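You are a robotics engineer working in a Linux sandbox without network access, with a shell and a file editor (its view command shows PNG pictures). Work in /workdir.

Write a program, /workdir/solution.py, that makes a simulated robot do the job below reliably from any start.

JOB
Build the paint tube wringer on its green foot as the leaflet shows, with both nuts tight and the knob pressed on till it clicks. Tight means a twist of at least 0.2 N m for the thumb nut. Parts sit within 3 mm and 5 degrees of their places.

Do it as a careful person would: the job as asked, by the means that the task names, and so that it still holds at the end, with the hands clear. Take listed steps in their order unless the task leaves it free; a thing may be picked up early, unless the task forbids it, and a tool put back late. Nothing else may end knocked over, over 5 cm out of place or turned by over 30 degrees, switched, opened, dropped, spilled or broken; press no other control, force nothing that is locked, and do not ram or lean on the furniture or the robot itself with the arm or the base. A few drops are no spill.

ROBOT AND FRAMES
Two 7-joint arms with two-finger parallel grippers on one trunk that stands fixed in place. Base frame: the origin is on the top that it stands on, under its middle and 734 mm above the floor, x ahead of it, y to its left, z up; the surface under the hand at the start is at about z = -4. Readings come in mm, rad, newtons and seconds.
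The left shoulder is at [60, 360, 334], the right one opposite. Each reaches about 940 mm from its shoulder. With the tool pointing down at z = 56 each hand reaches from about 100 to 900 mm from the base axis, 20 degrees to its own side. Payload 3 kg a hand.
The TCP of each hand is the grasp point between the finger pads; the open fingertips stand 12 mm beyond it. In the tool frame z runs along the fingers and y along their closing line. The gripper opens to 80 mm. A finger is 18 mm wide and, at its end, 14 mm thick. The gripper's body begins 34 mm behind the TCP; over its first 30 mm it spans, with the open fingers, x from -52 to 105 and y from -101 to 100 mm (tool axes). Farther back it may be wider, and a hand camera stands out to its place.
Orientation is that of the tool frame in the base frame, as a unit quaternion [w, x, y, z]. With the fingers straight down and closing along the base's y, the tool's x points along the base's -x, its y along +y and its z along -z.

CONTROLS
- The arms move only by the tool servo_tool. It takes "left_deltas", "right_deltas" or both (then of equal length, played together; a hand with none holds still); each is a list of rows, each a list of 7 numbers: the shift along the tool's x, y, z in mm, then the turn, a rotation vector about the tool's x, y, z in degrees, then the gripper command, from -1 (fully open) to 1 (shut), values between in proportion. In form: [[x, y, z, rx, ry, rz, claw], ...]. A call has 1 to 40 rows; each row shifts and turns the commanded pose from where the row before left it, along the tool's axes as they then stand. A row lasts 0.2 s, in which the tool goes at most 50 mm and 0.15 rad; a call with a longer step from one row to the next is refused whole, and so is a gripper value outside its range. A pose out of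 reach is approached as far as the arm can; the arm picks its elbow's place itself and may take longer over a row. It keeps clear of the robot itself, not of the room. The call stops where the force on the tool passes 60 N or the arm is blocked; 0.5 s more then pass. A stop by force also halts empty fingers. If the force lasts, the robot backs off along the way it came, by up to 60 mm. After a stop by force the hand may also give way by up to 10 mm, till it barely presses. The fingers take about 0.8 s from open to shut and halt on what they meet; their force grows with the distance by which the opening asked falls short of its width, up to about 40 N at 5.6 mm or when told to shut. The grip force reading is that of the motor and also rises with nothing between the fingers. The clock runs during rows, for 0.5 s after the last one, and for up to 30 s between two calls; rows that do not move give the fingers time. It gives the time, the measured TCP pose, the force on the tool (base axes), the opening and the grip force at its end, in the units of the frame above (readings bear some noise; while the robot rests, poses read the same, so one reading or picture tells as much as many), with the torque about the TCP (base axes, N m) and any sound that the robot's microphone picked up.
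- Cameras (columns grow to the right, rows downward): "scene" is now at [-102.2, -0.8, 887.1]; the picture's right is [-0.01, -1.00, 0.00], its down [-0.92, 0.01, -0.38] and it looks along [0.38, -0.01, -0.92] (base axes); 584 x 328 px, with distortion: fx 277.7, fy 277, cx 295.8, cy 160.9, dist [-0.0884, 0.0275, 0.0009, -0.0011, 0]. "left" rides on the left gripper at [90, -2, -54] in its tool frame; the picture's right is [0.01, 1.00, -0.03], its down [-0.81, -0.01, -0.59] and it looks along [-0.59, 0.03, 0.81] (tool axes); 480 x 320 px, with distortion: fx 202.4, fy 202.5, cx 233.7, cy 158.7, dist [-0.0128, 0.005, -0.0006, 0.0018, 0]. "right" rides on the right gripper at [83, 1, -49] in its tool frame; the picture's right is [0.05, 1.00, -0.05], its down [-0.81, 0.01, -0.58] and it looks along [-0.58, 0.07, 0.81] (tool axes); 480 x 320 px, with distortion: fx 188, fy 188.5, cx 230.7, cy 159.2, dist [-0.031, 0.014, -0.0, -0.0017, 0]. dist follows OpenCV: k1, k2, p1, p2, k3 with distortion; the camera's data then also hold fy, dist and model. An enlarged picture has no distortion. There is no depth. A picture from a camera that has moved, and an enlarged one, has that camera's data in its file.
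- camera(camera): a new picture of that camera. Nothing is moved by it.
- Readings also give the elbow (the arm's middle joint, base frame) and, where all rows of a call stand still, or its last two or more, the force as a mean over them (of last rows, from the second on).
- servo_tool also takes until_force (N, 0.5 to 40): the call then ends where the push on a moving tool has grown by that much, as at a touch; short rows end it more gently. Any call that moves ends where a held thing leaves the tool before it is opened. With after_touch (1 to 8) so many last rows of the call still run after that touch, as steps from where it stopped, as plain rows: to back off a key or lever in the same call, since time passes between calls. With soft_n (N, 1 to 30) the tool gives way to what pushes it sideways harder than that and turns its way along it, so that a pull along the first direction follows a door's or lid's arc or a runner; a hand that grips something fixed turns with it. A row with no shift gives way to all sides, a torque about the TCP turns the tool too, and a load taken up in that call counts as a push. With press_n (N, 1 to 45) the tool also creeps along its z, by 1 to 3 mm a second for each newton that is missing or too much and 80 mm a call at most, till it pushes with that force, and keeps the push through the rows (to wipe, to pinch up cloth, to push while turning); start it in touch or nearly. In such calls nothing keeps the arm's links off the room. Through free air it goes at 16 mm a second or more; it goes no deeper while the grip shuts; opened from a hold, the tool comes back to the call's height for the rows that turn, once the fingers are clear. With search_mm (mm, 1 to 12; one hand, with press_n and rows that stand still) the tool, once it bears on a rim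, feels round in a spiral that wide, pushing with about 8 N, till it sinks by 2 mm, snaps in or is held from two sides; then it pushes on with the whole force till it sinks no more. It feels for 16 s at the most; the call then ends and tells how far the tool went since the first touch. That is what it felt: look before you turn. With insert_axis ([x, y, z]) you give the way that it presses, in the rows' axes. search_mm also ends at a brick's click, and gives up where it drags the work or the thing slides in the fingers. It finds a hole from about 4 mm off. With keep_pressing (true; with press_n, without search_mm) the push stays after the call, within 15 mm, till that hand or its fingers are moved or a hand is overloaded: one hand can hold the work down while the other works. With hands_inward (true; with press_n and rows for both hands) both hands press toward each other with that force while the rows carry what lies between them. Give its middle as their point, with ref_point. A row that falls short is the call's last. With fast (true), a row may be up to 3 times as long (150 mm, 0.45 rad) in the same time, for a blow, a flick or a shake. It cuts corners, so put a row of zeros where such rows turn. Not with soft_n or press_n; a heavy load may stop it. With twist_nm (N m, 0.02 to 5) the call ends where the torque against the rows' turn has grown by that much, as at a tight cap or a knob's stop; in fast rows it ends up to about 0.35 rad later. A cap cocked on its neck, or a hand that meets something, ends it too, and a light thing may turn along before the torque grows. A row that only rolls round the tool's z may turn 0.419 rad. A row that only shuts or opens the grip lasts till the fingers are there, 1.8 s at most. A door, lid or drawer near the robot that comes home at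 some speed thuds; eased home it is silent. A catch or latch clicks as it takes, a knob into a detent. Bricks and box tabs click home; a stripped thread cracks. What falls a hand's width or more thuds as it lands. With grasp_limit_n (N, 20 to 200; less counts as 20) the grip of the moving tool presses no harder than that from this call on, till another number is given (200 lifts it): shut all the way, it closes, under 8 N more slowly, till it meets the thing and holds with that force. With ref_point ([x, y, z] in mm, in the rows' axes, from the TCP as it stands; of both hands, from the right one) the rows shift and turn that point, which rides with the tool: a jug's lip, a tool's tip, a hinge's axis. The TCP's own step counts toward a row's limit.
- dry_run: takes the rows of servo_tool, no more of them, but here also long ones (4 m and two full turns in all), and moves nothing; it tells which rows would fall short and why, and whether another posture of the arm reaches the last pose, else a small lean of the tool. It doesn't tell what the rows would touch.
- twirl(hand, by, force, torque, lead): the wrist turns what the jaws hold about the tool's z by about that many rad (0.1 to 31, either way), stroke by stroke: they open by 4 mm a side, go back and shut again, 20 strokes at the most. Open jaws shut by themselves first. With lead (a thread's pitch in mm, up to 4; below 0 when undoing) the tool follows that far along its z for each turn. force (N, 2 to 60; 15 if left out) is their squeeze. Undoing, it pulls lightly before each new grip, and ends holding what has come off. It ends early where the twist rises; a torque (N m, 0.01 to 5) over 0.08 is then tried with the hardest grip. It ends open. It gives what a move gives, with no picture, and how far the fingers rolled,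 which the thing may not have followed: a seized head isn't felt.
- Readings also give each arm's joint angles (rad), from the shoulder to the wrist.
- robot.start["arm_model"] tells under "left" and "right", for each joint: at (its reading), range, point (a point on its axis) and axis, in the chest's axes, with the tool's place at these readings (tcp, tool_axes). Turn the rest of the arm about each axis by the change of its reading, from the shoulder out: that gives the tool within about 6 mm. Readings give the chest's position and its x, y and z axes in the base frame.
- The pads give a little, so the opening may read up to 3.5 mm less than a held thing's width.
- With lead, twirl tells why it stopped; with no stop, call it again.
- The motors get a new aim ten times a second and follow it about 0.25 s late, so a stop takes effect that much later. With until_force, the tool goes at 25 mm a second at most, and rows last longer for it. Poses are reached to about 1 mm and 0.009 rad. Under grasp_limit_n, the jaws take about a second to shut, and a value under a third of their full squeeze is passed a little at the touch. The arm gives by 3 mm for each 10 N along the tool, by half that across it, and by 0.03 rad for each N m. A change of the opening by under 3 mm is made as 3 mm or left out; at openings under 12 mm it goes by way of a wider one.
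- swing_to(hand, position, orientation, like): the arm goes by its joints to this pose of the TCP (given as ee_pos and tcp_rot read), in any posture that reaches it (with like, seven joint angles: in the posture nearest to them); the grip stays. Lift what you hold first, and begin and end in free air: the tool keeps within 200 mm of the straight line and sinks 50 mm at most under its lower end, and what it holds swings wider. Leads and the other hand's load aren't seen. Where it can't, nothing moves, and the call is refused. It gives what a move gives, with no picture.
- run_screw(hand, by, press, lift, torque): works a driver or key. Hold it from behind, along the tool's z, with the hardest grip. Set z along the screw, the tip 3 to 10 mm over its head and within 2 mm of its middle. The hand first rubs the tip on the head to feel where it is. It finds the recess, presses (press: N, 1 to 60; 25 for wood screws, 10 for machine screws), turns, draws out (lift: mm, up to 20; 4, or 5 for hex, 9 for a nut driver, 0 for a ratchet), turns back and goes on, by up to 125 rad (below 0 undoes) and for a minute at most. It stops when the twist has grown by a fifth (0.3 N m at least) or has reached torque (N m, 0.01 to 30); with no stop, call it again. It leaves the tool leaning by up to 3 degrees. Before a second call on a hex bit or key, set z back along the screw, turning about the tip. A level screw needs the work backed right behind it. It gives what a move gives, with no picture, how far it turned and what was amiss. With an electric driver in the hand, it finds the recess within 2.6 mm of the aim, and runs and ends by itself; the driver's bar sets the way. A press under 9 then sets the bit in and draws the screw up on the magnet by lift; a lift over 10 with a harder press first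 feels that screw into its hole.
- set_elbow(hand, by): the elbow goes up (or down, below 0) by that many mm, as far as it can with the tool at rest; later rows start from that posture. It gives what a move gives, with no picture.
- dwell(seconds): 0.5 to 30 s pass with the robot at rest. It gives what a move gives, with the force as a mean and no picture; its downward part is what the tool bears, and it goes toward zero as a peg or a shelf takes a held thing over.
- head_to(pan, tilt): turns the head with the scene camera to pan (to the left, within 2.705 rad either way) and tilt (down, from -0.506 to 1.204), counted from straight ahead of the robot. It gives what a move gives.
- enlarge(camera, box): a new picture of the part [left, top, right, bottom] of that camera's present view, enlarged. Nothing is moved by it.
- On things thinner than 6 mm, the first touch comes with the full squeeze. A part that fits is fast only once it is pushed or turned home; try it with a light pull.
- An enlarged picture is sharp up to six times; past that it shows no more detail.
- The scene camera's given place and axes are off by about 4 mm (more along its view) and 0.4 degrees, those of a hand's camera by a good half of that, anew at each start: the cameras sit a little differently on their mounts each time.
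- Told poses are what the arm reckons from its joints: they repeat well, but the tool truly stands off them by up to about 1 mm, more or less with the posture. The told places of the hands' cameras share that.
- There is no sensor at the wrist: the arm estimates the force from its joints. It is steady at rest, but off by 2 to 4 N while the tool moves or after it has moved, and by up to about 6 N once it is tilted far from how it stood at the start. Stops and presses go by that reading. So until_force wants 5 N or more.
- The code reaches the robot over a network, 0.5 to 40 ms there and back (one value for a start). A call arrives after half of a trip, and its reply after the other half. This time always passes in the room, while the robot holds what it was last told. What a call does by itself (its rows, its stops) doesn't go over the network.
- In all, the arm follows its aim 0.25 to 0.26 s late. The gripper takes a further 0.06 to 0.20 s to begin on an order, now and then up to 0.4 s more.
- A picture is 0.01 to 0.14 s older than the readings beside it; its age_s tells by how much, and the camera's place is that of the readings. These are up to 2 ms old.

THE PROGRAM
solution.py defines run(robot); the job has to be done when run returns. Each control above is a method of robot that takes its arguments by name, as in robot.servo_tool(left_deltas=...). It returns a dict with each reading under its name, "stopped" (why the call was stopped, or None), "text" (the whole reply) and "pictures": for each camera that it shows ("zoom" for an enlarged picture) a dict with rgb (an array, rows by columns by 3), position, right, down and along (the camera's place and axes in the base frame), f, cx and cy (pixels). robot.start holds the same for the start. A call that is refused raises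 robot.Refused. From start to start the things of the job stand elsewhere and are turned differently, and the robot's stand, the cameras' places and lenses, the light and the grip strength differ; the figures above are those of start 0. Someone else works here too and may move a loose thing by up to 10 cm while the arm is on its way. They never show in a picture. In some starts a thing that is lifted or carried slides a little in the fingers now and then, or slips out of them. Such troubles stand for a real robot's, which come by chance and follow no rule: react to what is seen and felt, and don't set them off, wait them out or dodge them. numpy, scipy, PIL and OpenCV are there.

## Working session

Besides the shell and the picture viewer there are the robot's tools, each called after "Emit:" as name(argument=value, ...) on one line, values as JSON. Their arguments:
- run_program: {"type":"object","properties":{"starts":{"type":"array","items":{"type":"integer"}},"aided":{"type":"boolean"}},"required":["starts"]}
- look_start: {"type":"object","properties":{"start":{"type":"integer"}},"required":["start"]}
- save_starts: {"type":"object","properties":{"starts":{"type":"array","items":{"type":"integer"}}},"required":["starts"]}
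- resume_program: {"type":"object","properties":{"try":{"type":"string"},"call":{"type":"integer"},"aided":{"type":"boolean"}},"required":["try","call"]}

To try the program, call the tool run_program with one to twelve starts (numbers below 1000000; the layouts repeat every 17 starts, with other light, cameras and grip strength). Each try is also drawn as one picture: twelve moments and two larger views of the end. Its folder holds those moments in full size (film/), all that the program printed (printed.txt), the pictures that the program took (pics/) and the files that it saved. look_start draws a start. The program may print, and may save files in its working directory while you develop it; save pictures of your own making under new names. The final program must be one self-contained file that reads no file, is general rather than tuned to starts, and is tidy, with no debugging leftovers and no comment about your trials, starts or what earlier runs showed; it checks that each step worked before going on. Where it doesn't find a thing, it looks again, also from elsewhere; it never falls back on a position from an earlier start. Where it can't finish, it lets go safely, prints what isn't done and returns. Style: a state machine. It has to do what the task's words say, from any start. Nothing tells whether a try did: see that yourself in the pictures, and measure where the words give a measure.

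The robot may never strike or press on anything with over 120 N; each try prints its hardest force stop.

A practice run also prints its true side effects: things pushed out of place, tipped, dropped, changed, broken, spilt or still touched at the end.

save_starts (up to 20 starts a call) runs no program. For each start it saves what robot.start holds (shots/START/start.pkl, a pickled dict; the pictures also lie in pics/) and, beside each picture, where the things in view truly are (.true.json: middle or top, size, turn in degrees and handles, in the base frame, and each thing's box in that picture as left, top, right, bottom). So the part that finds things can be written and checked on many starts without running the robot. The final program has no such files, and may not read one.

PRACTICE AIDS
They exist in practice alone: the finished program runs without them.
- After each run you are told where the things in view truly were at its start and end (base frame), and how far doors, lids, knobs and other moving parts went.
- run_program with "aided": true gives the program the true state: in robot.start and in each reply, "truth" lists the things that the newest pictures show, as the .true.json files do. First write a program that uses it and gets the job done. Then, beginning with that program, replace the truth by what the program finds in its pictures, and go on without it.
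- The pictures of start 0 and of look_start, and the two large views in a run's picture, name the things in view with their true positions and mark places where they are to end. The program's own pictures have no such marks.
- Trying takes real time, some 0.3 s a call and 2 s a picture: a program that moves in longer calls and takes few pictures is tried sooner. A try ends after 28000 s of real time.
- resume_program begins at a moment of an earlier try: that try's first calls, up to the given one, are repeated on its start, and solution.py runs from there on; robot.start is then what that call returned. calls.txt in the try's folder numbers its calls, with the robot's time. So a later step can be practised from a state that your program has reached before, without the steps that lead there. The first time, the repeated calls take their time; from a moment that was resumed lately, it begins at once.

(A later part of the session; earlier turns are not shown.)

```bash
cd /workdir; cat src/i_plan.py src/g_room.py
```

```text
# ---------------------------------------------------------------------------------------- planning

JAW_PLAY = 10.0     # by this the open jaws are wider than the part
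PAD_MIDDLE = 2.85   # beyond the TCP
HOVER = 22.0        # a part is lined up this far from the posts or the shaft
TWIRL_HEIGHT = 10.0  # of the TCP over a seated nut's middle: the pads reach the nut all the way down its thread
NUT_OPENING = 38.0
LEANS = np.array([0, -15, 15, -21, -26, -31, 30, 38, 44, 49, 54]) * DEG
GRAZING_LEAN = -18 * DEG    # past this, the hand's camera hardly sees the top of what it holds
GRIPPER_BALLS = np.vstack([balls((0, -75, -68), (0, 75, -68), 42, 4), [(92, 0, -65, 30)]])
JOINT_LEVERS = np.array([450, 450, 300, 400, 200, 220, 100])


@dataclass
class Reach:
    """A way to a pose of the tool: by the joints to `start`, in `posture`, and straight on from there."""
    pose: np.ndarray
    start: np.ndarray
    posture: np.ndarray
    cost: float

    @property
    def way_out(self):
        return self.start[:3, 3] - self.pose[:3, 3]


@dataclass
class Grasp:
    """A way to take a thing: its pose in the tool frame before and after the jaws shut, and their openings."""
    before: np.ndarray
    after: np.ndarray
    opening: float
    width: float
    cost: float


@dataclass
class Plan:
    """How a hand comes to a thing, takes it and brings it on."""
    hand: Hand
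    thing: Thing
    grasp: Grasp
    reach: Reach
    onward: Reach
    cost: float


def lean_of(tool):
    return math.acos(np.clip(-tool[2, 2], -1, 1))


def grasps(thing, table):
    """The ways to take the thing as it lies. A thin one may be taken askew, for the jaws turn it straight."""
    kind, axes, half = thing.kind, thing.pose[:3, :3].T, thing.half
    upright = 2 if kind.is_round else int(np.abs(axes[:, 2]).argmax())
    up = axes[upright] * np.sign(axes[upright, 2])
    if not kind.is_round:
        closings = [(float(half[k] < 20), axes[k], half[k]) for k in range(3) if k != upright and half[k] < 33]
    elif up[2] > 0.7:
        closings = [(0.0, math.cos(a) * axes[0] + math.sin(a) * axes[1], half[0]) for a in np.arange(6) * 30 * DEG]
    else:
        level = unit(np.cross(axes[2], Z))
        upright, up = 0, np.cross(level, axes[2])
        closings = [(4 * abs(a), math.cos(a) * level + math.sin(a) * up, half[0]) for a in (0, -15 * DEG, 15 * DEG)]
    middle = apply(thing.pose, (0, 0, kind.grip_z * thing.scale))
    top = half[upright] - (middle - thing.place) @ up
    room_below = thing.bottom(thing.pose) - table
    floor = top - 2 * half[upright] + 1.8 - (kind.overhang if room_below > 14 else min(room_below, 0))
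    for (cost, closing, across), sign, lean in itertools.product(closings, (1, -1), LEANS):
        ahead = unit(np.cross(up, sign * closing))
        tip = 8.8 * (math.cos(lean) + 0.8 * abs(math.sin(lean))) + (across + 19) * abs(closing @ up)
        square = frame(np.transpose([ahead, sign * closing, np.cross(ahead, sign * closing)]),
                       middle + up * max(0.0, top - kind.grip_depth, floor + tip))
        leeway = min(0.45 * (half @ np.abs(axes @ ahead) if not kind.is_round else half[2 - upright]), 9)
        lean_cost = 2.5 * abs(lean) + 1.5 * (lean < GRAZING_LEAN)
        skews = np.array([0, 20, -20, 40, -40]) * DEG if across < 8 else [0]
        for aside, skew in itertools.product((0, leeway, -leeway), skews):
            before, after = (inverse(square @ shift(x=aside) @ turn(angle * Z) @ turn(lean * Y) @ shift(z=-PAD_MIDDLE))
                             @ thing.pose for angle in (skew, 0))
            yield Grasp(before, after, (2 * across + 18 * abs(math.sin(skew)) + JAW_PLAY) / math.cos(skew), 2 * across,
                        cost + lean_cost + 3 * abs(aside) / half.max() + 6 * abs(skew))


class Planner:
    """Finds postures and paths for one hand and the thing that it deals with, while the other hand is parked."""

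    def __init__(self, room, hand, thing=None, least_gap=0.3):
        self.room, self.hand, self.arm, self.thing, self.least_gap = room, hand, hand.arm, thing, least_gap
        self.solids = room.solids(thing) + room.other(hand).solids(room.other(hand).parked, 26)

    def tool_gap(self, poses, opening):
        """The gripper's least gap at these poses. Its fingers may come close to the table, its body may not."""
        fingers, body = self.hand.skin(round(opening), 6)
        points = np.array([apply(pose, np.vstack([fingers, body])) for pose in poses])
        heights = points[..., 2] - self.room.table
        over_table = -1.0 if heights.min() < -1 else 0.4 * heights[:, len(fingers):].min()
        return over_table if over_table < 0 else min(over_table, gaps(points, self.solids, far=25).min())

    def arm_gaps(self, postures):
        """For each posture, the least gap of the arm to the scene and of the wrist and gripper to their own arm."""
        links = self.arm.balls(postures)
        outer, inner = links[:, 7:], links[:, :10]
        body = np.concatenate([links[:, 15:], moved_balls(self.arm.tool(postures), GRIPPER_BALLS)], 1)
        apart = np.linalg.norm(body[:, :, None, :3] - inner[:, None, :, :3], axis=3)
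        return np.minimum.reduce([gaps(outer[..., :3], self.solids, outer[..., 3]),
                                  (outer[..., 2] - outer[..., 3]).min(1) - self.room.table - 10,
                                  (apart - body[:, :, None, 3] - inner[:, None, :, 3]).min((1, 2)),
                                  *(200 * np.abs(postures - barred).max(1) - 40 for barred in self.hand.barred)])

    def posture(self, pose, like=None, pull=0.02):
        """The best free posture for the pose and its cost, or None and infinity."""
        postures = self.arm.postures(pose)
        if not len(postures):
            return None, math.inf
        like = self.hand.posture if like is None else like
        across = max(0.0, -self.hand.side * pose[1, 3] / 250)
        costs = self.arm.strain(postures) + pull * ((postures - like) ** 2).sum(1) + across ** 2
        best = np.argsort(costs)[:24]
        room = self.arm_gaps(postures[best])
        costs = np.where(room > 8, costs[best] + (40 - room) / 20, math.inf)
        return (postures[best[costs.argmin()]], costs.min()) if costs.min() < math.inf else (None, math.inf)

    def reach(self, pose, way, least, opening):
        """How to come to the pose straight from at least that far along `way`, or None."""
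        gap = self.tool_gap([pose], opening)
        posture, cost = self.posture(pose) if gap >= self.least_gap else (None, math.inf)
        if posture is None:
            return None
        length = next((least + more for more in range(0, 121, 15)
                       if self.tool_gap([nudged(pose, (least + more) * way)], opening) > 20 - more / 8), None)
        if length is None:
            return None
        gap = min(gap, self.tool_gap([nudged(pose, step * way) for step in np.arange(8, length, 10)], opening))
        start = nudged(pose, length * way)
        first, _ = self.posture(start, posture, 3.0)
        if gap < self.least_gap or first is None or np.abs(first - posture).max() > 0.9:
            return None
        return Reach(pose, start, first, cost + max(0, 10 - gap) ** 2 / 20)

    def picking(self, grasp):
        """How to come to that grasp and lift the thing, or None."""
        thing = self.thing
        pose = thing.pose @ inverse(grasp.before)
        lift, length = (Z, 65) if thing.way is None else (thing.way, STUD_TOP + HOVER)
        for way in (-pose[:3, 2], lift) if lean_of(pose) > 8 * DEG and thing.way is None else (lift,):
            reach = self.reach(pose, way, length, grasp.opening)
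            if not reach:
                continue
            steps = np.vstack([0 * lift, np.linspace(5 * lift, reach.way_out, 14)])
            lifted = gaps(thing.skin(thing.pose, 5) + steps[:, None], self.solids)
            if lifted.min() > min(lifted[0] - 0.7, self.least_gap):
                beside = [solid for solid in self.room.clutter if solid.gap(thing.place * (1, 1, 0)) > 0]
                gap = gaps(apply(pose, np.vstack(self.hand.skin(round(grasp.opening), 6))), beside, far=6)
                reach.cost += (6 - max(gap, 0)) / 3
                return reach
        return None

    def mounting(self, grip, width, seat):
        """The best way to bring the thing, held with that grip, to the seat, or None."""
        way, scale, best = self.room.way(seat), self.room.scale, None
        poses = [self.room.goal(seat) @ symmetry @ inverse(grip) for symmetry in seat.kind.symmetries]
        for pose in sorted(poses, key=lean_of):
            if lean_of(pose) > 100 * DEG or (best and best.cost < 2.5 * lean_of(pose)):
                break
            for short in np.arange(0, seat.may_slide * scale + 1, 3):
                end = nudged(pose, short * way)
                if short + 3 > seat.may_slide * scale or self.tool_gap([end], width + JAW_PLAY) > 3:
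                    reach = self.reach(end, way, seat.travel * scale + HOVER - short, width + JAW_PLAY)
                    if reach:
                        reach.cost += 2.5 * lean_of(pose) + short / 40
                        best = reach if not best or reach.cost < best.cost else best
                        break
        return best

    def twirling(self, seat):
        """The best way to stand upright over a nut with room to roll to and fro, or None."""
        place = self.room.goal(seat)[:3, 3] + TWIRL_HEIGHT * Z
        poses = [shift(*place) @ turn(yaw * DEG * Z) @ turn(math.pi * X) for yaw in range(0, 360, 20)]
        found = [reach for reach in (self.reach(pose, Z, 40, NUT_OPENING) for pose in poses) if reach]
        for reach in found:
            rolled = [reach.pose @ turn(angle * DEG * Z) for angle in (-50, -25, 25, 50)]
            reach.cost += max(0.0, 15 - self.tool_gap(rolled, NUT_OPENING)) / 2
        return min(found, key=lambda reach: reach.cost, default=None)

    def setting_down(self, grip, width, spots):
        """The best way to put the thing on one of the spots, as near to its usual side up as can be, or None."""
        thing = self.thing
        for rank, up in enumerate(thing.kind.ups):
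            rising = min(((grip @ symmetry)[:3, :3] @ up for symmetry in thing.kind.symmetries), key=lambda v: v[2])
            lean, hinge = math.acos(np.clip(-rising[2], -1, 1)), unit(np.cross(Z, rising))
            lies_flat = thing.half @ np.abs(up) == thing.half.min()
            for tilt in np.array([0, 14, 35][:2 + lies_flat]) * DEG:
                leaning = turn(math.pi * X) @ turn(max(lean - tilt, 0) * hinge)
                leaning = nudged(leaning, (self.room.table - thing.bottom(leaning @ grip)) * Z)
                poses = [nudged(leaning, (x, y, 0), yaw * DEG * Z)
                         for x, y in spots for yaw in range(0, 360, 45) if lean - tilt < 60 * DEG]
                found = [reach for reach in (self.reach(pose, Z, 65, width + JAW_PLAY) for pose in poses) if reach]
                if found:
                    least = min(reach.cost for reach in found)
                    best = next(reach for reach in found if reach.cost < least + 1)
                    best.cost += 8 * rank + 3 * tilt
                    return best
        return None

    def slide_out(self):
        """The step by which the thing can be slid farthest into the open, or None."""
        room, thing = self.room, self.thing
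        skin = thing.skin(thing.pose, 5)
        solids = self.solids + [solid for solid in room.clutter if gaps(skin, [solid]) > 0]
        steps = [length * np.array([math.cos(a), math.sin(a), 0])
                 for length in (30, 60, 100) for a in np.arange(24) * 15 * DEG]
        steps.sort(key=lambda step: 0.1 * np.linalg.norm(step) - gaps(thing.place + step, room.tall(), far=120))
        least = min(gaps(skin, solids) - 1, 1)
        return next((step for step in steps
                     if gaps(skin + np.linspace(0 * step, step, 12)[:, None], solids).min() > least), None)

    def dragging(self, step):
        """The best way to put the shut fingers on the thing so that they can slide it by that step, or None."""
        thing, found = self.thing, []
        skin, fingers = thing.skin(thing.pose, 3), self.hand.skin(0, 6)[0]
        lengthwise = thing.pose[:3, thing.half.argmax()] * (thing.half.max() - 10)
        for along, lean, yaw in itertools.product((0, -0.7, 0.7), (0, 25, -25, 45), range(0, 360, 30)):
            spot = thing.place + along * lengthwise
            spot[2] = skin[np.linalg.norm((skin - spot)[:, :2], axis=1) < 10, 2].max()
            turned = turn(yaw * DEG * Z) @ turn(math.pi * X) @ turn(lean * DEG * Y)
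            tips = apply(turned, fingers)
            pose = nudged(turned, spot - tips[tips[:, 2] < tips[:, 2].min() + 0.1].mean(0))
            reach, *later = (self.reach(nudged(pose, share * step), -pose[:3, 2], 50, 0) for share in (0, 0.5, 1))
            if reach and all(other and np.abs(other.posture - reach.posture).max() < 1 for other in later):
                reach.cost += 2.5 * abs(lean) * DEG + 3 * abs(along)
                found.append(reach)
        return min(found, key=lambda reach: reach.cost, default=None)

    def lookouts(self, target, away, slants=(36, 20)):
        """Reaches that point the camera at the target from that far and that many degrees off the vertical."""
        found, fixed = [], self.room.stand + self.room.leaflet
        margin = 0.6 * max(gaps(target, fixed, far=33), 0)
        for slant, yaw in itertools.product(slants, range(0, 360, 30)):
            camera = shift(*target) @ turn(yaw * DEG * Z) @ turn((slant - 180) * DEG * X) @ shift(z=-away)
            pose = camera @ inverse(self.hand.mount)
            posture, cost = self.posture(pose, pull=0.1)
            if (posture is not None and self.tool_gap([pose], self.hand.width) > 20
                    and in_sight(camera[:3, 3], target[None], fixed, margin)[0]):
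                found.append(Reach(pose, pose, posture, cost + slants.index(slant)))
        return sorted(found, key=lambda reach: reach.cost)

    def route(self, goal, grip=None):
        """Postures to swing through to reach the goal posture, or None. `grip` is the held thing's pose."""
        skin = np.vstack([*self.hand.skin(round(self.hand.width), 14),
                          *([] if grip is None else [self.thing.skin(grip, 8)])])

        def clearances(postures):
            tools = self.arm.tool(postures)
            points = np.einsum("nij,kj->nki", tools[:, :3, :3], skin) + tools[:, None, :3, 3]
            return np.minimum.reduce([gaps(points, self.solids), points[..., 2].min(1) - self.room.table - 30,
                                      self.arm_gaps(postures) + 10]), tools[:, :3, 3]

        ends = np.array([self.hand.posture, goal])
        end_gaps, end_places = clearances(ends)

        def is_free(a, b):
            postures = np.linspace(a, b, 3 + math.ceil(np.abs(b - a) @ JOINT_LEVERS / 25))
            for some in (postures[2::5], postures):
                found, places = clearances(some)
                gone = np.linalg.norm(places[:, None] - end_places, axis=2)
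                if (found < np.minimum((end_gaps - 6 + 0.08 * gone).min(1), 24)).any():
                    return False
            return True

        nodes, checked = list(ends), {}
        for batch in self.waypoints(ends):
            nodes += itertools.islice((node for node in batch if clearances(node[None])[0] > min(*end_gaps, 24)), 16)
            while True:
                lengths = np.linalg.norm(np.array(nodes)[:, None] - nodes, axis=2) + 0.3
                for pair in (pair for pair, free in checked.items() if not free):
                    lengths[pair] = lengths[pair[::-1]] = 0
                total, before = dijkstra(lengths, indices=1, return_predecessors=True)
                if np.isinf(total[0]):
                    break
                path = [0]
                while path[-1] != 1:
                    path.append(before[path[-1]])
                for pair in zip(path, path[1:]):
                    if pair not in checked:
                        checked[pair] = is_free(nodes[pair[0]], nodes[pair[1]])
                    if not checked[pair]:
                        break
                else:
                    return [stop for a, b in zip(path, path[1:]) for stop in self.stages(nodes[a], nodes[b])]
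        return None

    def waypoints(self, ends):
        """Batches of postures ever higher over the way between two postures, then beside its ends, then anywhere."""
        def moved(postures, steps):
            found = [self.posture(nudged(pose, step), like, 1.0)[0]
                     for like, pose, step in zip(postures, self.arm.tool(postures), steps)]
            return [posture for posture in found if posture is not None]

        yield []
        between = np.linspace(*ends, 5)
        heights = self.arm.tool(between)[:, 2, 3] - self.room.table
        for height in (110, 180, 260, 360, 480):
            yield moved(between, np.outer(height - heights, Z))
        for far in (50, 120):
            steps = [far * np.array([math.cos(a), math.sin(a), 0.5]) for a in np.arange(8) * 45 * DEG]
            yield [posture for step in steps for posture in moved(ends, [step, step])]
        yield [np.array([swivel, *PARKED[1:]]) for swivel in (-0.7, 0.0, 0.7)]
        chance, (low, high) = np.random.default_rng(len(self.hand.barred)), self.arm.limits.T
        for spread in (0.2, 0.3, 0.4, 0.6, 0.8):
            mixed = ends[0] + chance.choice([0, 0.5, 1], (300, 1)) * (ends[1] - ends[0])
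            yield np.clip(chance.normal(mixed, spread), low + 0.1, high - 0.1)

    def stages(self, a, b):
        """Splits a swing so that the tool goes nearly straight in each stage."""
        first, middle, last = self.arm.tool(np.linspace(a, b, 3))[:, :3, 3]
        bulge = middle - (first + last) / 2
        if np.linalg.norm(bulge) < 80 and bulge[2] > -30 and np.abs(b - a).max() < 2.5:
            return [b]
        return self.stages(a, (a + b) / 2) + self.stages((a + b) / 2, b)


def free_spots(room, thing, eye):
    """Places near the foot where the table is seen to be bare, the best for the thing first."""
    grid = room.grid(330, 30)
    grid = grid[in_sight(eye, grid, room.blockers(eye), 10)]
    tall = gaps(grid[:, None] + 10 * Z, room.tall(), far=110)
    any_gap = gaps(grid[:, None] + 10 * Z, room.solids() + room.clutter, far=thing.radius + 45) - thing.radius
    costs = np.linalg.norm(grid - thing.place, axis=1) / 12 - tall - 2 * any_gap
    spots = []
    for k in np.argsort(costs):
        if any_gap[k] > 15 and all(np.linalg.norm(grid[k, :2] - spot) > 100 for spot in spots):
            spots.append(grid[k, :2])
    return spots


def best_plan(room, things, onward, least_gap, enough=0.0):
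    """The best way to pick one of the things so that `onward(planner, grip, width)` finds a way on, or None."""
    options = []
    for thing, hand in itertools.product(things, room.hands):
        planner = Planner(room, hand, thing, least_gap)
        for grasp in grasps(thing, room.table):
            pose = thing.pose @ inverse(grasp.before)
            failures = sum(1 + 4 * (angle_between(pose, failed) < 25 * DEG)
                           for by, failed in thing.failed_grasps if by is hand)
            options.append((grasp.cost + hand.burden + failures, grasp, planner))
    best, ways_on = None, {}
    for cost, grasp, planner in sorted(options, key=lambda option: option[0]):
        if best and best.cost < max(enough, cost + min(way.cost for way in ways_on.values() if way) + 0.5):
            break
        turned = grasp.after[:3, 2] if planner.thing.kind.is_round else grasp.after[:3, :3].ravel()
        key = (planner.hand, *np.round(10 * turned), *grasp.after[:3, 3].round())
        reach = planner.picking(grasp) if ways_on.get(key, True) else None
        if reach and key not in ways_on:
            ways_on[key] = onward(planner, grasp.after, grasp.width)
        if reach and ways_on[key]:
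            total = cost + reach.cost + ways_on[key].cost
            if not best or total < best.cost:
                best = Plan(planner.hand, planner.thing, grasp, reach, ways_on[key], total)
    return best


# ---------------------------------------------------------------------------------------- the scene

class Thing:
    """The foot or a part, as last seen."""

    def __init__(self, kind, pose, scale, seat=None):
        self.kind, self.pose, self.scale, self.seat = kind, pose, scale, seat
        self.shape, self.half = kind.shape.scaled(scale), scale * np.array(kind.half)
        self.radius = np.linalg.norm(self.shape.edges[:, :3], axis=1).max()
        self.support = 0.0          # how well the pictures bear it out
        self.way = None             # if it is stuck on the posts or the shaft, the way that it comes off
        self.failed_grasps = []     # hand and pose
        self.may_wait = False       # it is known that it can still be picked when its turn comes

    @property
    def place(self):
        return self.pose[:3, 3]

    def solids(self):
        return self.shape.at(self.pose)

    def corners(self):
        return np.vstack([solid.corners() for solid in self.solids()])

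    def skin(self, pose, spacing):
        return np.vstack([solid.skin(spacing) for solid in self.shape.at(pose)])

    def bottom(self, pose):
        return self.skin(pose, 5)[:, 2].min()

    def turned_like(self, pose, like):
        """Of the poses that are as good as this one, the one that is turned most like the other."""
        return max((pose @ symmetry for symmetry in self.kind.symmetries),
                   key=lambda twin: np.sum(twin[:3, :3] * like[:3, :3]))

    def is_near(self, pose, mm, degrees):
        """Whether it lies that near the pose; a round thing may be turned about its axis at will."""
        twin = self.turned_like(self.pose, pose)
        if self.kind.is_round:
            return distance(twin, pose) < mm and twin[:3, 2] @ pose[:3, 2] > math.cos(degrees * DEG)
        return distance(twin, pose) < mm and angle_between(twin, pose) < degrees * DEG


class Room:
    """All that is known to stand about the robot. Clutter is what is seen but not recognised, such as the boards."""

    def __init__(self, hands):
        self.hands, self.table, self.scale = hands, -4.0, 1.0
        self.foot, self.things, self.leaflet, self.clutter = None, [], [], []
        self.decoys = []            # what the head took for a part, but a hand did not
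        self.stand = [rod(0, 0, 58, -20, 62, 20), box((-130, -33, 60), (82, 33, 118), 20),
                      Solid(shift(-50, 0, 340) @ turn(-12.3 * DEG * Y), (22, 22, 240), True, 15),
                      box((-200, -110, 560), (-20, 110, 1000))]
        for x, y, z in (hand.arm.shoulder for hand in hands):
            self.stand += [box((x - 160, y - 97, -20), (x + 97, y + 97, 1))]
            self.stand += [rod(x, y, radius, 0, top, 27) for radius, top in ((73, 30), (67, 85), (61, z))]
            self.stand += [box((x - 155, y - side, 0), (x + 18, y + side, top), 27)
                           for side, top in ((95, 20), (87, 55), (80, 95))]

    def solids(self, *without):
        """Everything on the table but these things."""
        things = [thing for thing in [self.foot, *self.things] if thing and thing not in without]
        return self.stand + self.leaflet + [solid for thing in things for solid in thing.solids()]

    def tall(self):
        return self.stand + self.leaflet + self.foot.solids()

    def blockers(self, eye, *without):
        """What may hide something from a camera at the eye."""
        arms = [solid for hand in self.hands if np.linalg.norm(hand.camera.told[:3, 3] - eye) > 50
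                for solid in hand.solids(hand.posture)]
        return [solid for solid in self.solids(*without) + arms if solid.gap(eye) + solid.berth > 0]

    def grid(self, radius, step):
        """Points on the table, in front of the robot and within that radius of the foot."""
        ticks = np.arange(-radius, radius + 1, step)
        points = np.array([(x, y, 0) for x in ticks for y in ticks if math.hypot(x, y) <= radius])
        points = points + (*self.foot.place[:2], self.table)
        return points[(points[:, 0] > -40) & (points[:, 0] < self.foot.place[0] + 380)]

    def levels(self, kind, place):
        """The heights on which such a part may rest at the place, the likeliest first."""
        on_foot = gaps(np.array([*place[:2], self.table]), self.foot.solids()) < 3
        return [self.foot.place[2]] * int(on_foot) + [self.table + level for level in kind.levels]

    def other(self, hand):
        return self.hands[hand is self.hands[0]]

    def loose(self, kind=None):
        return [thing for thing in self.things if not thing.seat and kind in (None, thing.kind)]

    def goal(self, seat):
        return self.foot.pose @ nudged(seat.pose, (self.scale - 1) * seat.pose[:3, 3])

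    def way(self, seat):
        return self.foot.pose[:3, :3] @ seat.way

    def open_seats(self):
        taken = [thing.seat for thing in self.things]
        return [seat for seat in SEATS if seat not in taken]

    def needs(self, kind):
        return sum(seat.kind is kind for seat in self.open_seats())

    def missing(self):
        """The kinds of which too few are known."""
        return [seat.kind for seat in self.open_seats() if len(self.loose(seat.kind)) < self.needs(seat.kind)]

    def with_moved(self, thing, pose):
        """The room as it would be with the thing at that pose, and the thing there."""
        room, moved = copy.copy(self), Thing(thing.kind, pose, thing.scale)
        room.things = [moved if other is thing else other for other in self.things]
        return room, moved

    def at_turn_of(self, thing):
        """The room as it will be at the thing's last seat, and that seat."""
        seats = self.open_seats()
        last = max(k for k, seat in enumerate(seats) if seat.kind is thing.kind)
        used = [seat.kind for seat in seats[:last]]
        later = copy.copy(self)
        later.things = [other for other in self.things if other is thing or other.seat or other.kind not in used]
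        later.things += [Thing(seat.kind, self.goal(seat), self.scale, seat) for seat in seats[:last]]
        return later, seats[last]
```

```bash
cd /workdir; cat src/h_sight.py src/f_robot.py
```

```text
# ---------------------------------------------------------------------------------------- finding things

LEAST_SUPPORT = 0.48    # for a thing where it is expected
FAIR_SUPPORT = 0.6      # for a new thing
GOOD_SUPPORT = 0.75     # past this, no other pose is tried


def disc(pixels):
    return cv2.getStructuringElement(cv2.MORPH_ELLIPSE, (int(pixels) | 1,) * 2)


class Overview:
    """A wide view of the table, split up by colour. What is known is left out, but for the foot."""

    def __init__(self, room, view):
        self.room, self.view = room, view
        self.density = view.pixels_per_mm(view.on_level(view.size / 2, room.table))
        image = cv2.GaussianBlur(view.rgb.astype(np.float32), (0, 0), 1.0)
        image += 0.03 * image.mean()
        grey = image.mean(2)
        low, high = np.percentile(grey, (50, 85))
        image /= np.median(image[(grey >= low) & (grey <= high)], axis=0)
        red, blue, light = np.log(image[..., 0] / image[..., 1]), np.log(image[..., 2] / image[..., 1]), image.max(2)
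        ground = ndimage.grey_closing(cv2.medianBlur(light[::4, ::4].copy(), 5), max(int(42 * self.density), 3))
        light /= np.maximum(cv2.resize(ground, light.shape[::-1]), 0.6)
        self.masks = {"brass": (blue < -0.42) & (red > -0.1) & (red < 0.5),
                      "red": (red > 0.42) & (blue > -0.4),
                      "blue": (red < -0.2) & (blue > 0.28),
                      "green": (red < -0.2) & (np.abs(blue) < 0.22),
                      "black": (light < 0.52) & (np.abs(red) < 0.15) & (blue - red > -0.1),
                      "any": (np.log(light) / 0.42) ** 2 + (red / 0.17) ** 2 + (blue / 0.3) ** 2 > 1}
        self.grid = np.stack(np.meshgrid(*(np.arange(1, size, 3) for size in view.size)), -1)
        self.floor = view.on_level(self.grid.reshape(-1, 2), room.table)
        self.unknown = np.ones(len(self.floor), bool)
        self.leave_out(room.blockers(view.eye, room.foot))

    def leave_out(self, solids):
        self.unknown &= in_sight(self.view.eye, self.floor, self.view.behind(solids).blockers, 4.0)

    def keep_within(self, place, radius):
        self.unknown &= np.linalg.norm(self.floor[:, :2] - place[:2], axis=1) < radius

    def unknown_mask(self):
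        return cv2.resize(np.uint8(self.unknown).reshape(self.grid.shape[:2]), self.view.size.tolist())

    def patches(self, colour, thinnest, smallest, largest):
        """The pixels of each patch of that colour with an area (mm²) in that range, the largest first."""
        mask = cv2.morphologyEx(self.masks[colour] & self.unknown_mask(), cv2.MORPH_CLOSE, disc(4 * self.density + 1))
        mask = cv2.morphologyEx(mask, cv2.MORPH_OPEN, disc(thinnest * self.density))
        count, labels = cv2.connectedComponents(mask)
        found = []
        for pixels in (np.argwhere(labels == label)[:, ::-1] for label in range(1, count)):
            area = len(pixels) / self.view.pixels_per_mm(self.view.on_level(pixels.mean(0), self.room.table)) ** 2
            if smallest < area < largest:
                found.append(pixels)
        return sorted(found, key=len, reverse=True)

    def leads(self, kind):
        """Places where such a part may lie. Bare steel has no colour of its own, so its edges have to tell."""
        view, part = self.view, Thing(kind, np.eye(4), self.room.scale)
        level = self.room.table + kind.levels[0] + 12
        if kind.colour in self.masks:
            patches = self.patches(kind.colour, 4, 0.12 * part.radius ** 2 + 50, 4.5 * part.radius ** 2 + 2500)
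            return [view.on_level(pixels.mean(0), level) for pixels in patches]
        step = max(1, round(1.5 * self.density))
        charts = view.nearness(step) * self.unknown_mask()[::step, ::step]
        charts -= 0.5 * charts.mean(0)
        middle = view.on_level(view.size / 2, level)
        scores = np.zeros(charts.shape[1:], np.float32)
        for pose in resting_poses(part, kind.ups[0], view, middle, level - 12):
            points, tangents = part.shape.outline(apply(inverse(pose), view.eye))
            pixels, ahead = (view.project(apply(pose, points + k * tangents)) - view.project(middle) for k in (0, 1))
            directions = np.round(np.arctan2(*(ahead - pixels).T[::-1]) * 8 / math.pi + 4).astype(int) % 8
            total = sum(np.roll(charts[direction], (-row, -column), (0, 1))
                        for direction, (column, row) in zip(directions, np.round(pixels / step).astype(int)))
            scores = np.maximum(scores, total / len(points))
        scores *= self.unknown_mask()[::step, ::step]
        peaks = np.argwhere((scores == ndimage.maximum_filter(scores, 21)) & (scores > 0.2))
        peaks = sorted(peaks, key=lambda peak: -scores[tuple(peak)])[:3]
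        return [view.on_level(step * peak[::-1], level) for peak in peaks]

    def has_its_colour(self, thing):
        """Whether the thing's colour shows where it is taken to be."""
        if thing.kind.colour not in self.masks:
            return True
        points = 0.7 * thing.skin(thing.pose, 5) + 0.3 * thing.place
        columns, rows = np.clip(self.view.project(points), 0, self.view.size - 1).astype(int).T
        unknown = self.unknown_mask()[rows, columns]
        return self.masks[thing.kind.colour][rows, columns] @ unknown.astype(float) > 0.4 * unknown.sum()

    def clutter(self):
        """Low boxes round the larger patches that differ from the table."""
        for pixels in self.patches("any", 12, 900, 60000):
            (x, y), size, degrees = cv2.minAreaRect(np.float32(self.view.on_level(pixels, self.room.table + 7)[:, :2]))
            yield Solid(shift(x, y, self.room.table) @ turn(degrees * DEG * Z), (size[0] / 2, size[1] / 2, 8))


def resting_poses(thing, up, view, place, level):
    """The thing with that side up on that level, turned every way, where the view shows the place."""
    kind = thing.kind
    tipped = turn(np.cross(up, Z) * math.pi / 2 if up[2] == 0 else X * math.pi * (up[2] < 0))
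    base = shift(*view.on_level(view.project(place), level - thing.bottom(tipped)))
    repeats = sum(np.allclose(symmetry[:3, :3] @ up, up) for symmetry in kind.symmetries)
    angles = np.linspace(0, 2 * math.pi / repeats, math.ceil(1.6 * thing.radius / repeats), endpoint=False)
    return [base @ turn(angle * Z) @ tipped for angle in angles]


def match(thing, view, seed_groups, reach, doubt):
    """The best sighting of the thing, starting from the best seeds of each group."""
    seeds = [seed for group in seed_groups for seed in slide(thing.shape, group, view, reach, count=4)]
    return best_fit(thing.shape, seeds, [view], doubt, unseen=0.3)


def recognise(thing, view, place, reach, levels):
    """The best sighting of the thing near the place, on whichever face, or else leaning on something."""
    found = []
    for up in thing.kind.ups:
        groups = [resting_poses(thing, up, view, place, level) for level in levels]
        score, pose = match(thing, view, groups, reach, doubts((4, 4, 3), (1, 1, 4)))
        found.append((score - 0.04 * bool(found), pose))
    if 0.3 < best_of(found)[0] < GOOD_SUPPORT:
        tilts = DEG * np.array(list(itertools.product(range(-21, 22, 7), range(-21, 22, 7), (-7, 0, 7))))
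        groups = [[nudged(pose, 4 * Z, tilt) for tilt in tilts] for _, pose in found]
        score, pose = match(thing, view, groups, 8, doubts(4, 5))
        found.append((score - 0.1, pose))
    return best_of(found)


def relocate(room, thing, look):
    """Measures a loose thing near where it was seen; gives the view, or None if it isn't there."""
    view = look(thing.corners(), 16)
    view = view.behind(room.blockers(view.eye, thing))
    seeds = [[nudged(thing.pose, rise * Z, angle * DEG * Z) for angle in range(-12, 13, 3)] for rise in (-5, 0, 5)]
    score, pose = match(thing, view, seeds, 14, doubts(5, (2, 2, 4)))
    if score < GOOD_SUPPORT:
        other_score, other_pose = recognise(thing, view, thing.place, 20, room.levels(thing.kind, thing.place))
        score, pose = best_of([(score, pose), (other_score - 0.06, other_pose)])
    note('part', Thing(thing.kind, pose, thing.scale), [view], score, thing.pose)  # DEV
    if score < LEAST_SUPPORT:
        return None
    thing.pose, thing.support = thing.turned_like(pose, thing.pose), score
    return view


def locate_held(thing, tool, view):
    """The best sighting of a held thing, which may have slid or turned between the pads."""
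    doubt = doubts((1.5, 0.5, 1.5), (1, 4, 1), axes=tool)
    best = best_of(best_fit(thing.shape, [thing.pose], [view], doubt, reach, unseen=0.2) for reach in (1.0, 3.0))
    pads = tool @ shift(z=PAD_MIDDLE)
    for step in (2.0, 5.0):
        if best[0] < GOOD_SUPPORT:
            angles = [angle for angle in step * np.arange(-9, 10) / thing.radius if abs(angle) < 0.2 * step]
            seeds = [pads @ shift(step * x, 0, step * z) @ turn(angle * Y) @ inverse(pads) @ thing.pose
                     for x in range(-3, 4) for z in range(-3, 4) for angle in angles]
            seeds = slide(thing.shape, seeds, view, step / 2, normal=view.pose[:3, 2], count=10)
            score, pose = best_fit(thing.shape, seeds, [view], doubt, reach=2.0, unseen=0.2)
            best = best_of([best, (score - 0.04 - 0.02 * step, pose)])
    return best


def scan(room, look, overview):
    """Adds the parts that the overview shows to the room. `look` takes the enlarged views."""
    kinds = list(dict.fromkeys(seat.kind for seat in room.open_seats()))
    for colour in ("blue", "red", "brass", "black", "green", "steel"):
        alike = [kind for kind in kinds if kind.colour == colour]
        if colour == FOOT.colour:
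            overview.leave_out(room.foot.solids())
        if not alike or (colour == "steel" and alike[0] not in room.missing()):
            continue
        for place in overview.leads(alike[0]):
            guesses = [Thing(kind, shift(*place), room.scale) for kind in alike]
            radius = max(guess.radius for guess in guesses)
            view = look(place, 1.3 * radius + 10)
            view = view.behind(room.blockers(view.eye), place, 2 * radius)
            for guess in guesses:
                levels = room.levels(guess.kind, place)[:1 if view.eye[2] > 500 else None]
                guess.support, guess.pose = recognise(guess, view, place, 6 + 0.4 * radius, levels)
            best = max(guesses, key=lambda guess: guess.support)
            note('scan_'+colour, best, [view], [guess.support for guess in guesses] + [overview.has_its_colour(best)])  # DEV
            if (best.support > FAIR_SUPPORT and overview.has_its_colour(best)
                    and all(gaps(best.place, thing.solids()) > 3 for thing in room.things)):
                room.things.append(best)
                overview.leave_out(best.solids())
    for kind in kinds:
        for thing in sorted(room.loose(kind), key=lambda thing: -thing.support)[room.needs(kind):]:
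            if thing.support < GOOD_SUPPORT:
                room.things.remove(thing)


def find_foot(room, look, overview):
    """The foot, if the overview shows it."""
    for pixels in overview.patches("green", 6, 2500, 40000)[:4]:
        place = overview.view.on_level(pixels.mean(0), room.table + 12)
        view = look(place + 40 * Z, 125)
        view = view.behind(room.blockers(view.eye))
        found = []
        for scale in (0.92, 0.96, 1.0, 1.04, 1.08):
            foot = Thing(FOOT, shift(*place), scale)
            seeds = resting_poses(foot, Z, view, place, room.table)
            for seed in slide(foot.shape, [seed for seed in seeds if seed[0, 0] > 0], view, 55, count=2, grain=1.2):
                pose, growth = fit(foot.shape, seed, [view], doubts((5, 5, 0), (0, 0, 3), 0.03), 5.0)
                found.append((support(foot.shape.scaled(growth), pose, [view]), pose, scale * growth))
        score, pose, scale = best_of(found)
        note('foot', Thing(FOOT, pose, scale), [view], [score, scale])  # DEV
        if score > LEAST_SUPPORT:
            return Thing(FOOT, pose, scale)
    return None


def find_leaflet(room, look):
    """The solids of the leaflet that stands behind the foot; none if it isn't seen."""
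    guess = shift(room.foot.place[0] + 190, room.foot.place[1], room.table)
    view = look(apply(guess, [(-110, -350, 0), (-110, 350, 0), (260, 0, 290)]))
    view = view.behind(room.blockers(view.eye))
    seeds = [guess @ turn(angle * DEG * Z) @ turn(-60 * DEG * Y) for angle in range(-18, 19, 3)]
    found = []
    for shape in (LEAFLET.scaled(scale) for scale in np.arange(0.88, 1.13, 0.04)):
        for seed in slide(shape, seeds, view, 160, count=2, grain=3.0):
            pose, growth = fit(shape, seed, [view], doubts((15, 15, 3), (0.5, 0.5, 3), 0.03), 12.0)
            found.append((support(shape.scaled(growth), pose, [view], 3.0), shape.scaled(growth), pose))
    score, shape, pose = best_of(found)
    print('   leaflet', round(score, 2), ps(pose), shape.solids[0].half)  # DEV
    return [Solid(solid.pose, solid.half, berth=5) for solid in shape.at(pose) if score > LEAST_SUPPORT]

# ---------------------------------------------------------------------------------------- the robot

WIDE_OPEN = 80.0
THREAD_PITCH, NUT_TORQUE, LEAST_TORQUE = 1.0, 0.35, 0.25    # mm, N m, N m
PARKED = np.array([-0.7, -0.8, 0, 2.5, 0, 1.44, -0.5])


def told_pose(picture):
    return frame(np.transpose([picture["right"], picture["down"], picture["along"]]), picture["position"])


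class Camera:
    """Takes enlarged pictures. `error` leads from the camera's told pose to its true one."""

    def __init__(self, robot, name, picture):
        self.robot, self.name = robot, name
        self.told, self.error = told_pose(picture), np.eye(4)
        self.size = np.array(np.shape(picture["rgb"])[1::-1], float)
        self.lens = np.array([[picture["f"], 0, picture["cx"]],
                              [0, picture.get("fy", picture["f"]), picture["cy"]], [0, 0, 1]], float)
        self.distortion = np.array(picture.get("dist", np.zeros(5)), float)

    def pixels(self, points):
        local = apply(inverse(self.told @ self.error), points)
        local[:, 2] = np.maximum(local[:, 2], 0.4 * np.hypot(local[:, 0], local[:, 1]) + 1)
        return cv2.projectPoints(local, np.zeros(3), np.zeros(3), self.lens, self.distortion)[0][:, 0]

    def covers(self, point):
        pixel = self.pixels([point])[0]
        return bool(((pixel > 8) & (pixel < self.size - 8)).all())

    def look(self, points=None, margin=0.0):
        """A view of the points with that margin round them, or of all that the camera sees."""
        middle, half = self.size / 2, self.size / 2
        if points is not None:
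            around = np.reshape(points, (-1, 1, 3)) + margin * np.vstack([np.eye(3), -np.eye(3)]) @ self.told[:3, :3].T
            pixels = np.clip(self.pixels(around.reshape(-1, 3)), 0, self.size)
            half = half * max(1 / 6, *np.ptp(pixels, axis=0) / self.size)
            middle = np.clip((pixels.min(0) + pixels.max(0)) / 2, half, self.size - half)
        corners = np.clip([middle - half, middle + half], 0, self.size)
        picture = self.robot.enlarge(camera=self.name, box=corners.ravel().tolist())["pictures"]["zoom"]
        return View(picture, self.told @ self.error @ inverse(self.told) @ told_pose(picture))


class Hand:
    """One arm with its gripper and camera, and its latest readings."""

    def __init__(self, robot, name):
        start = robot.start
        self.robot, self.name, self.side = robot, name, 1 if name == "left" else -1
        chest = frame(np.transpose(start["chest axes"]), start["chest position"])
        self.arm = Arm(start["arm_model"][name], chest, self.side)
        self.camera = Camera(robot, name, start["pictures"][name])
        self.mount = inverse(self.pose_in(start)) @ self.camera.told
        self.body = gripper_solids(self.mount)
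        self.claw, self.parked = -1.0, PARKED
        self.handicap = 0.0     # the cost of working with this hand if its camera sees badly
        self.barred = []        # postures that the arm would not take
        self.clicked = False    # a click has been heard
        self.read(start)
        self.aim = self.pose

    def pose_in(self, reply):
        w, x, y, z = reply[f"{self.name}_tcp_rot"]
        return frame(Rotation.from_quat([x, y, z, w]).as_matrix(), reply[f"{self.name}_ee_pos"])

    def read(self, reply):
        self.pose = self.pose_in(reply)
        self.posture = np.array(reply[f"{self.name}_joint angles"], float)
        self.force = np.array(reply[f"{self.name}_wrist_force"], float)
        self.width = float(reply[f"{self.name}_width"])
        self.camera.told = self.pose @ self.mount
        self.clicked |= bool(re.search(r"^heard.*(snap|click)", reply.get("text", ""), re.MULTILINE))
        return reply

    @property
    def burden(self):
        """The added cost of working with this hand."""
        return self.handicap + len(self.barred)

    def solids(self, posture, berth=0.0):
        tool = self.arm.tool(posture[None])[0]
        return ([Ball(*ball) for ball in self.arm.balls(posture[None])[0] + (0, 0, 0, berth)]
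                + [solid.moved(tool) for solid in finger_solids(self.width) + self.body])

    @functools.lru_cache(maxsize=None)
    def skin(self, width, spacing):
        """Points on the fingers and points on the rest of the gripper, in the tool frame."""
        return (np.vstack([solid.skin(0.7 * spacing) for solid in finger_solids(width)]),
                np.vstack([solid.skin(spacing) for solid in self.body]))

    def servo(self, rows, **options):
        rows = [[*map(float, row), self.claw] for row in rows]
        return self.read(self.robot.servo_tool(**{f"{self.name}_deltas": rows}, **options))

    def move(self, target, speed=100.0, **options):
        """Moves the tool straight to the target; tells whether it came there without a stop."""
        step = target[:3, 3] - self.aim[:3, 3]
        rotation = turn_between(self.aim, target) @ self.aim[:3, :3]
        count = math.ceil(5 * max(np.linalg.norm(step), 200 * np.linalg.norm(rotation)) / speed)
        count = min(max(count, 1), 40)
        reply = self.servo([[*step @ (self.aim @ turn(rotation * k / count))[:3, :3] / count,
                             *rotation / DEG / count] for k in range(count)], **options)
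        arrived = not reply["stopped"] and distance(self.pose, target) < 5
        held_back = not reply["stopped"] and np.linalg.norm(self.force) > 14
        self.aim = target if arrived or held_back else self.pose
        return arrived

    def swing(self, posture, pose=None, halvings=3):
        """Goes by the joints to the posture, in shorter steps if need be; tells whether it came there."""
        pose = self.arm.tool(posture[None])[0] if pose is None else pose
        x, y, z, w = Rotation.from_matrix(pose[:3, :3]).as_quat().tolist()
        try:
            reply = self.read(self.robot.swing_to(hand=self.name, position=pose[:3, 3].tolist(),
                                                  orientation=[w, x, y, z], like=posture.tolist()))
        except self.robot.Refused:
            print('   from', self.posture, 'to', posture, pose[:3, 3].round())  # DEV
            return (halvings > 0 and self.swing((self.posture + posture) / 2, None, halvings - 1)
                    and self.swing(posture, pose, halvings - 1))
        arrived = not reply["stopped"] and distance(self.pose, pose) < 5
        self.aim = pose if arrived else self.pose
        return arrived

    def feel_in(self, direction, force):
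        """Feels for the hole with what the hand holds, and pushes that on with that force."""
        self.servo(np.zeros((2, 6)), press_n=force, search_mm=3, insert_axis=(direction @ self.pose[:3, :3]).tolist())
        self.aim = self.pose

    def twirl(self, angle, squeeze):
        """Screws the nut between the jaws on, or off; tells why that stopped, if it did."""
        reply = self.read(self.robot.twirl(hand=self.name, by=angle, lead=math.copysign(THREAD_PITCH, angle),
                                           force=squeeze, torque=NUT_TORQUE))
        self.aim = self.pose
        print('   twirl', [l for l in reply['text'].split('\n') if 'roll' in l], self.width)  # DEV
        return reply["stopped"]

    def set_jaws(self, width, **options):
        self.claw = float(np.clip(1 - 2 * width / WIDE_OPEN, -1, 1))
        return self.servo(np.zeros((3, 6)), **options)

    def rest(self):
        return self.read(self.robot.dwell(seconds=0.5))

    def in_view(self):
        """The parts of the gripper that stand before its camera."""
        return [solid.moved(self.pose) for solid in finger_solids(self.width) + self.body[:1]]

    def look(self, points=None, margin=0.0):
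        return self.camera.look(points, margin).behind(self.in_view())

    def calibrate(self):
        """Finds the camera's error from where it sees the open fingers; tells whether that worked."""
        pads = pads_shape(WIDE_OPEN)
        views = [self.camera.look(apply(self.pose, (0, side * (WIDE_OPEN / 2 + 5), 3)), 22) for side in (-1, 1)]
        along = self.camera.told[:3, 2]
        seeds = [nudged(self.pose, depth * along) for depth in np.linspace(-9, 9, 7)]
        seeds = [seed for view in views for seed in slide(pads, seeds, view, 9, normal=along, count=7)]
        score, seen = best_fit(pads, seeds, views, doubts(3, 0.15), reach=2.0)
        print('   pads', round(score, 2), views[0].rgb.mean().round())  # DEV
        if score < 0.65:
            return False
        self.camera.error = inverse(self.mount) @ inverse(seen) @ self.camera.told @ self.camera.error
        self.body = gripper_solids(self.mount @ self.camera.error)
        self.skin.cache_clear()
        return True
```

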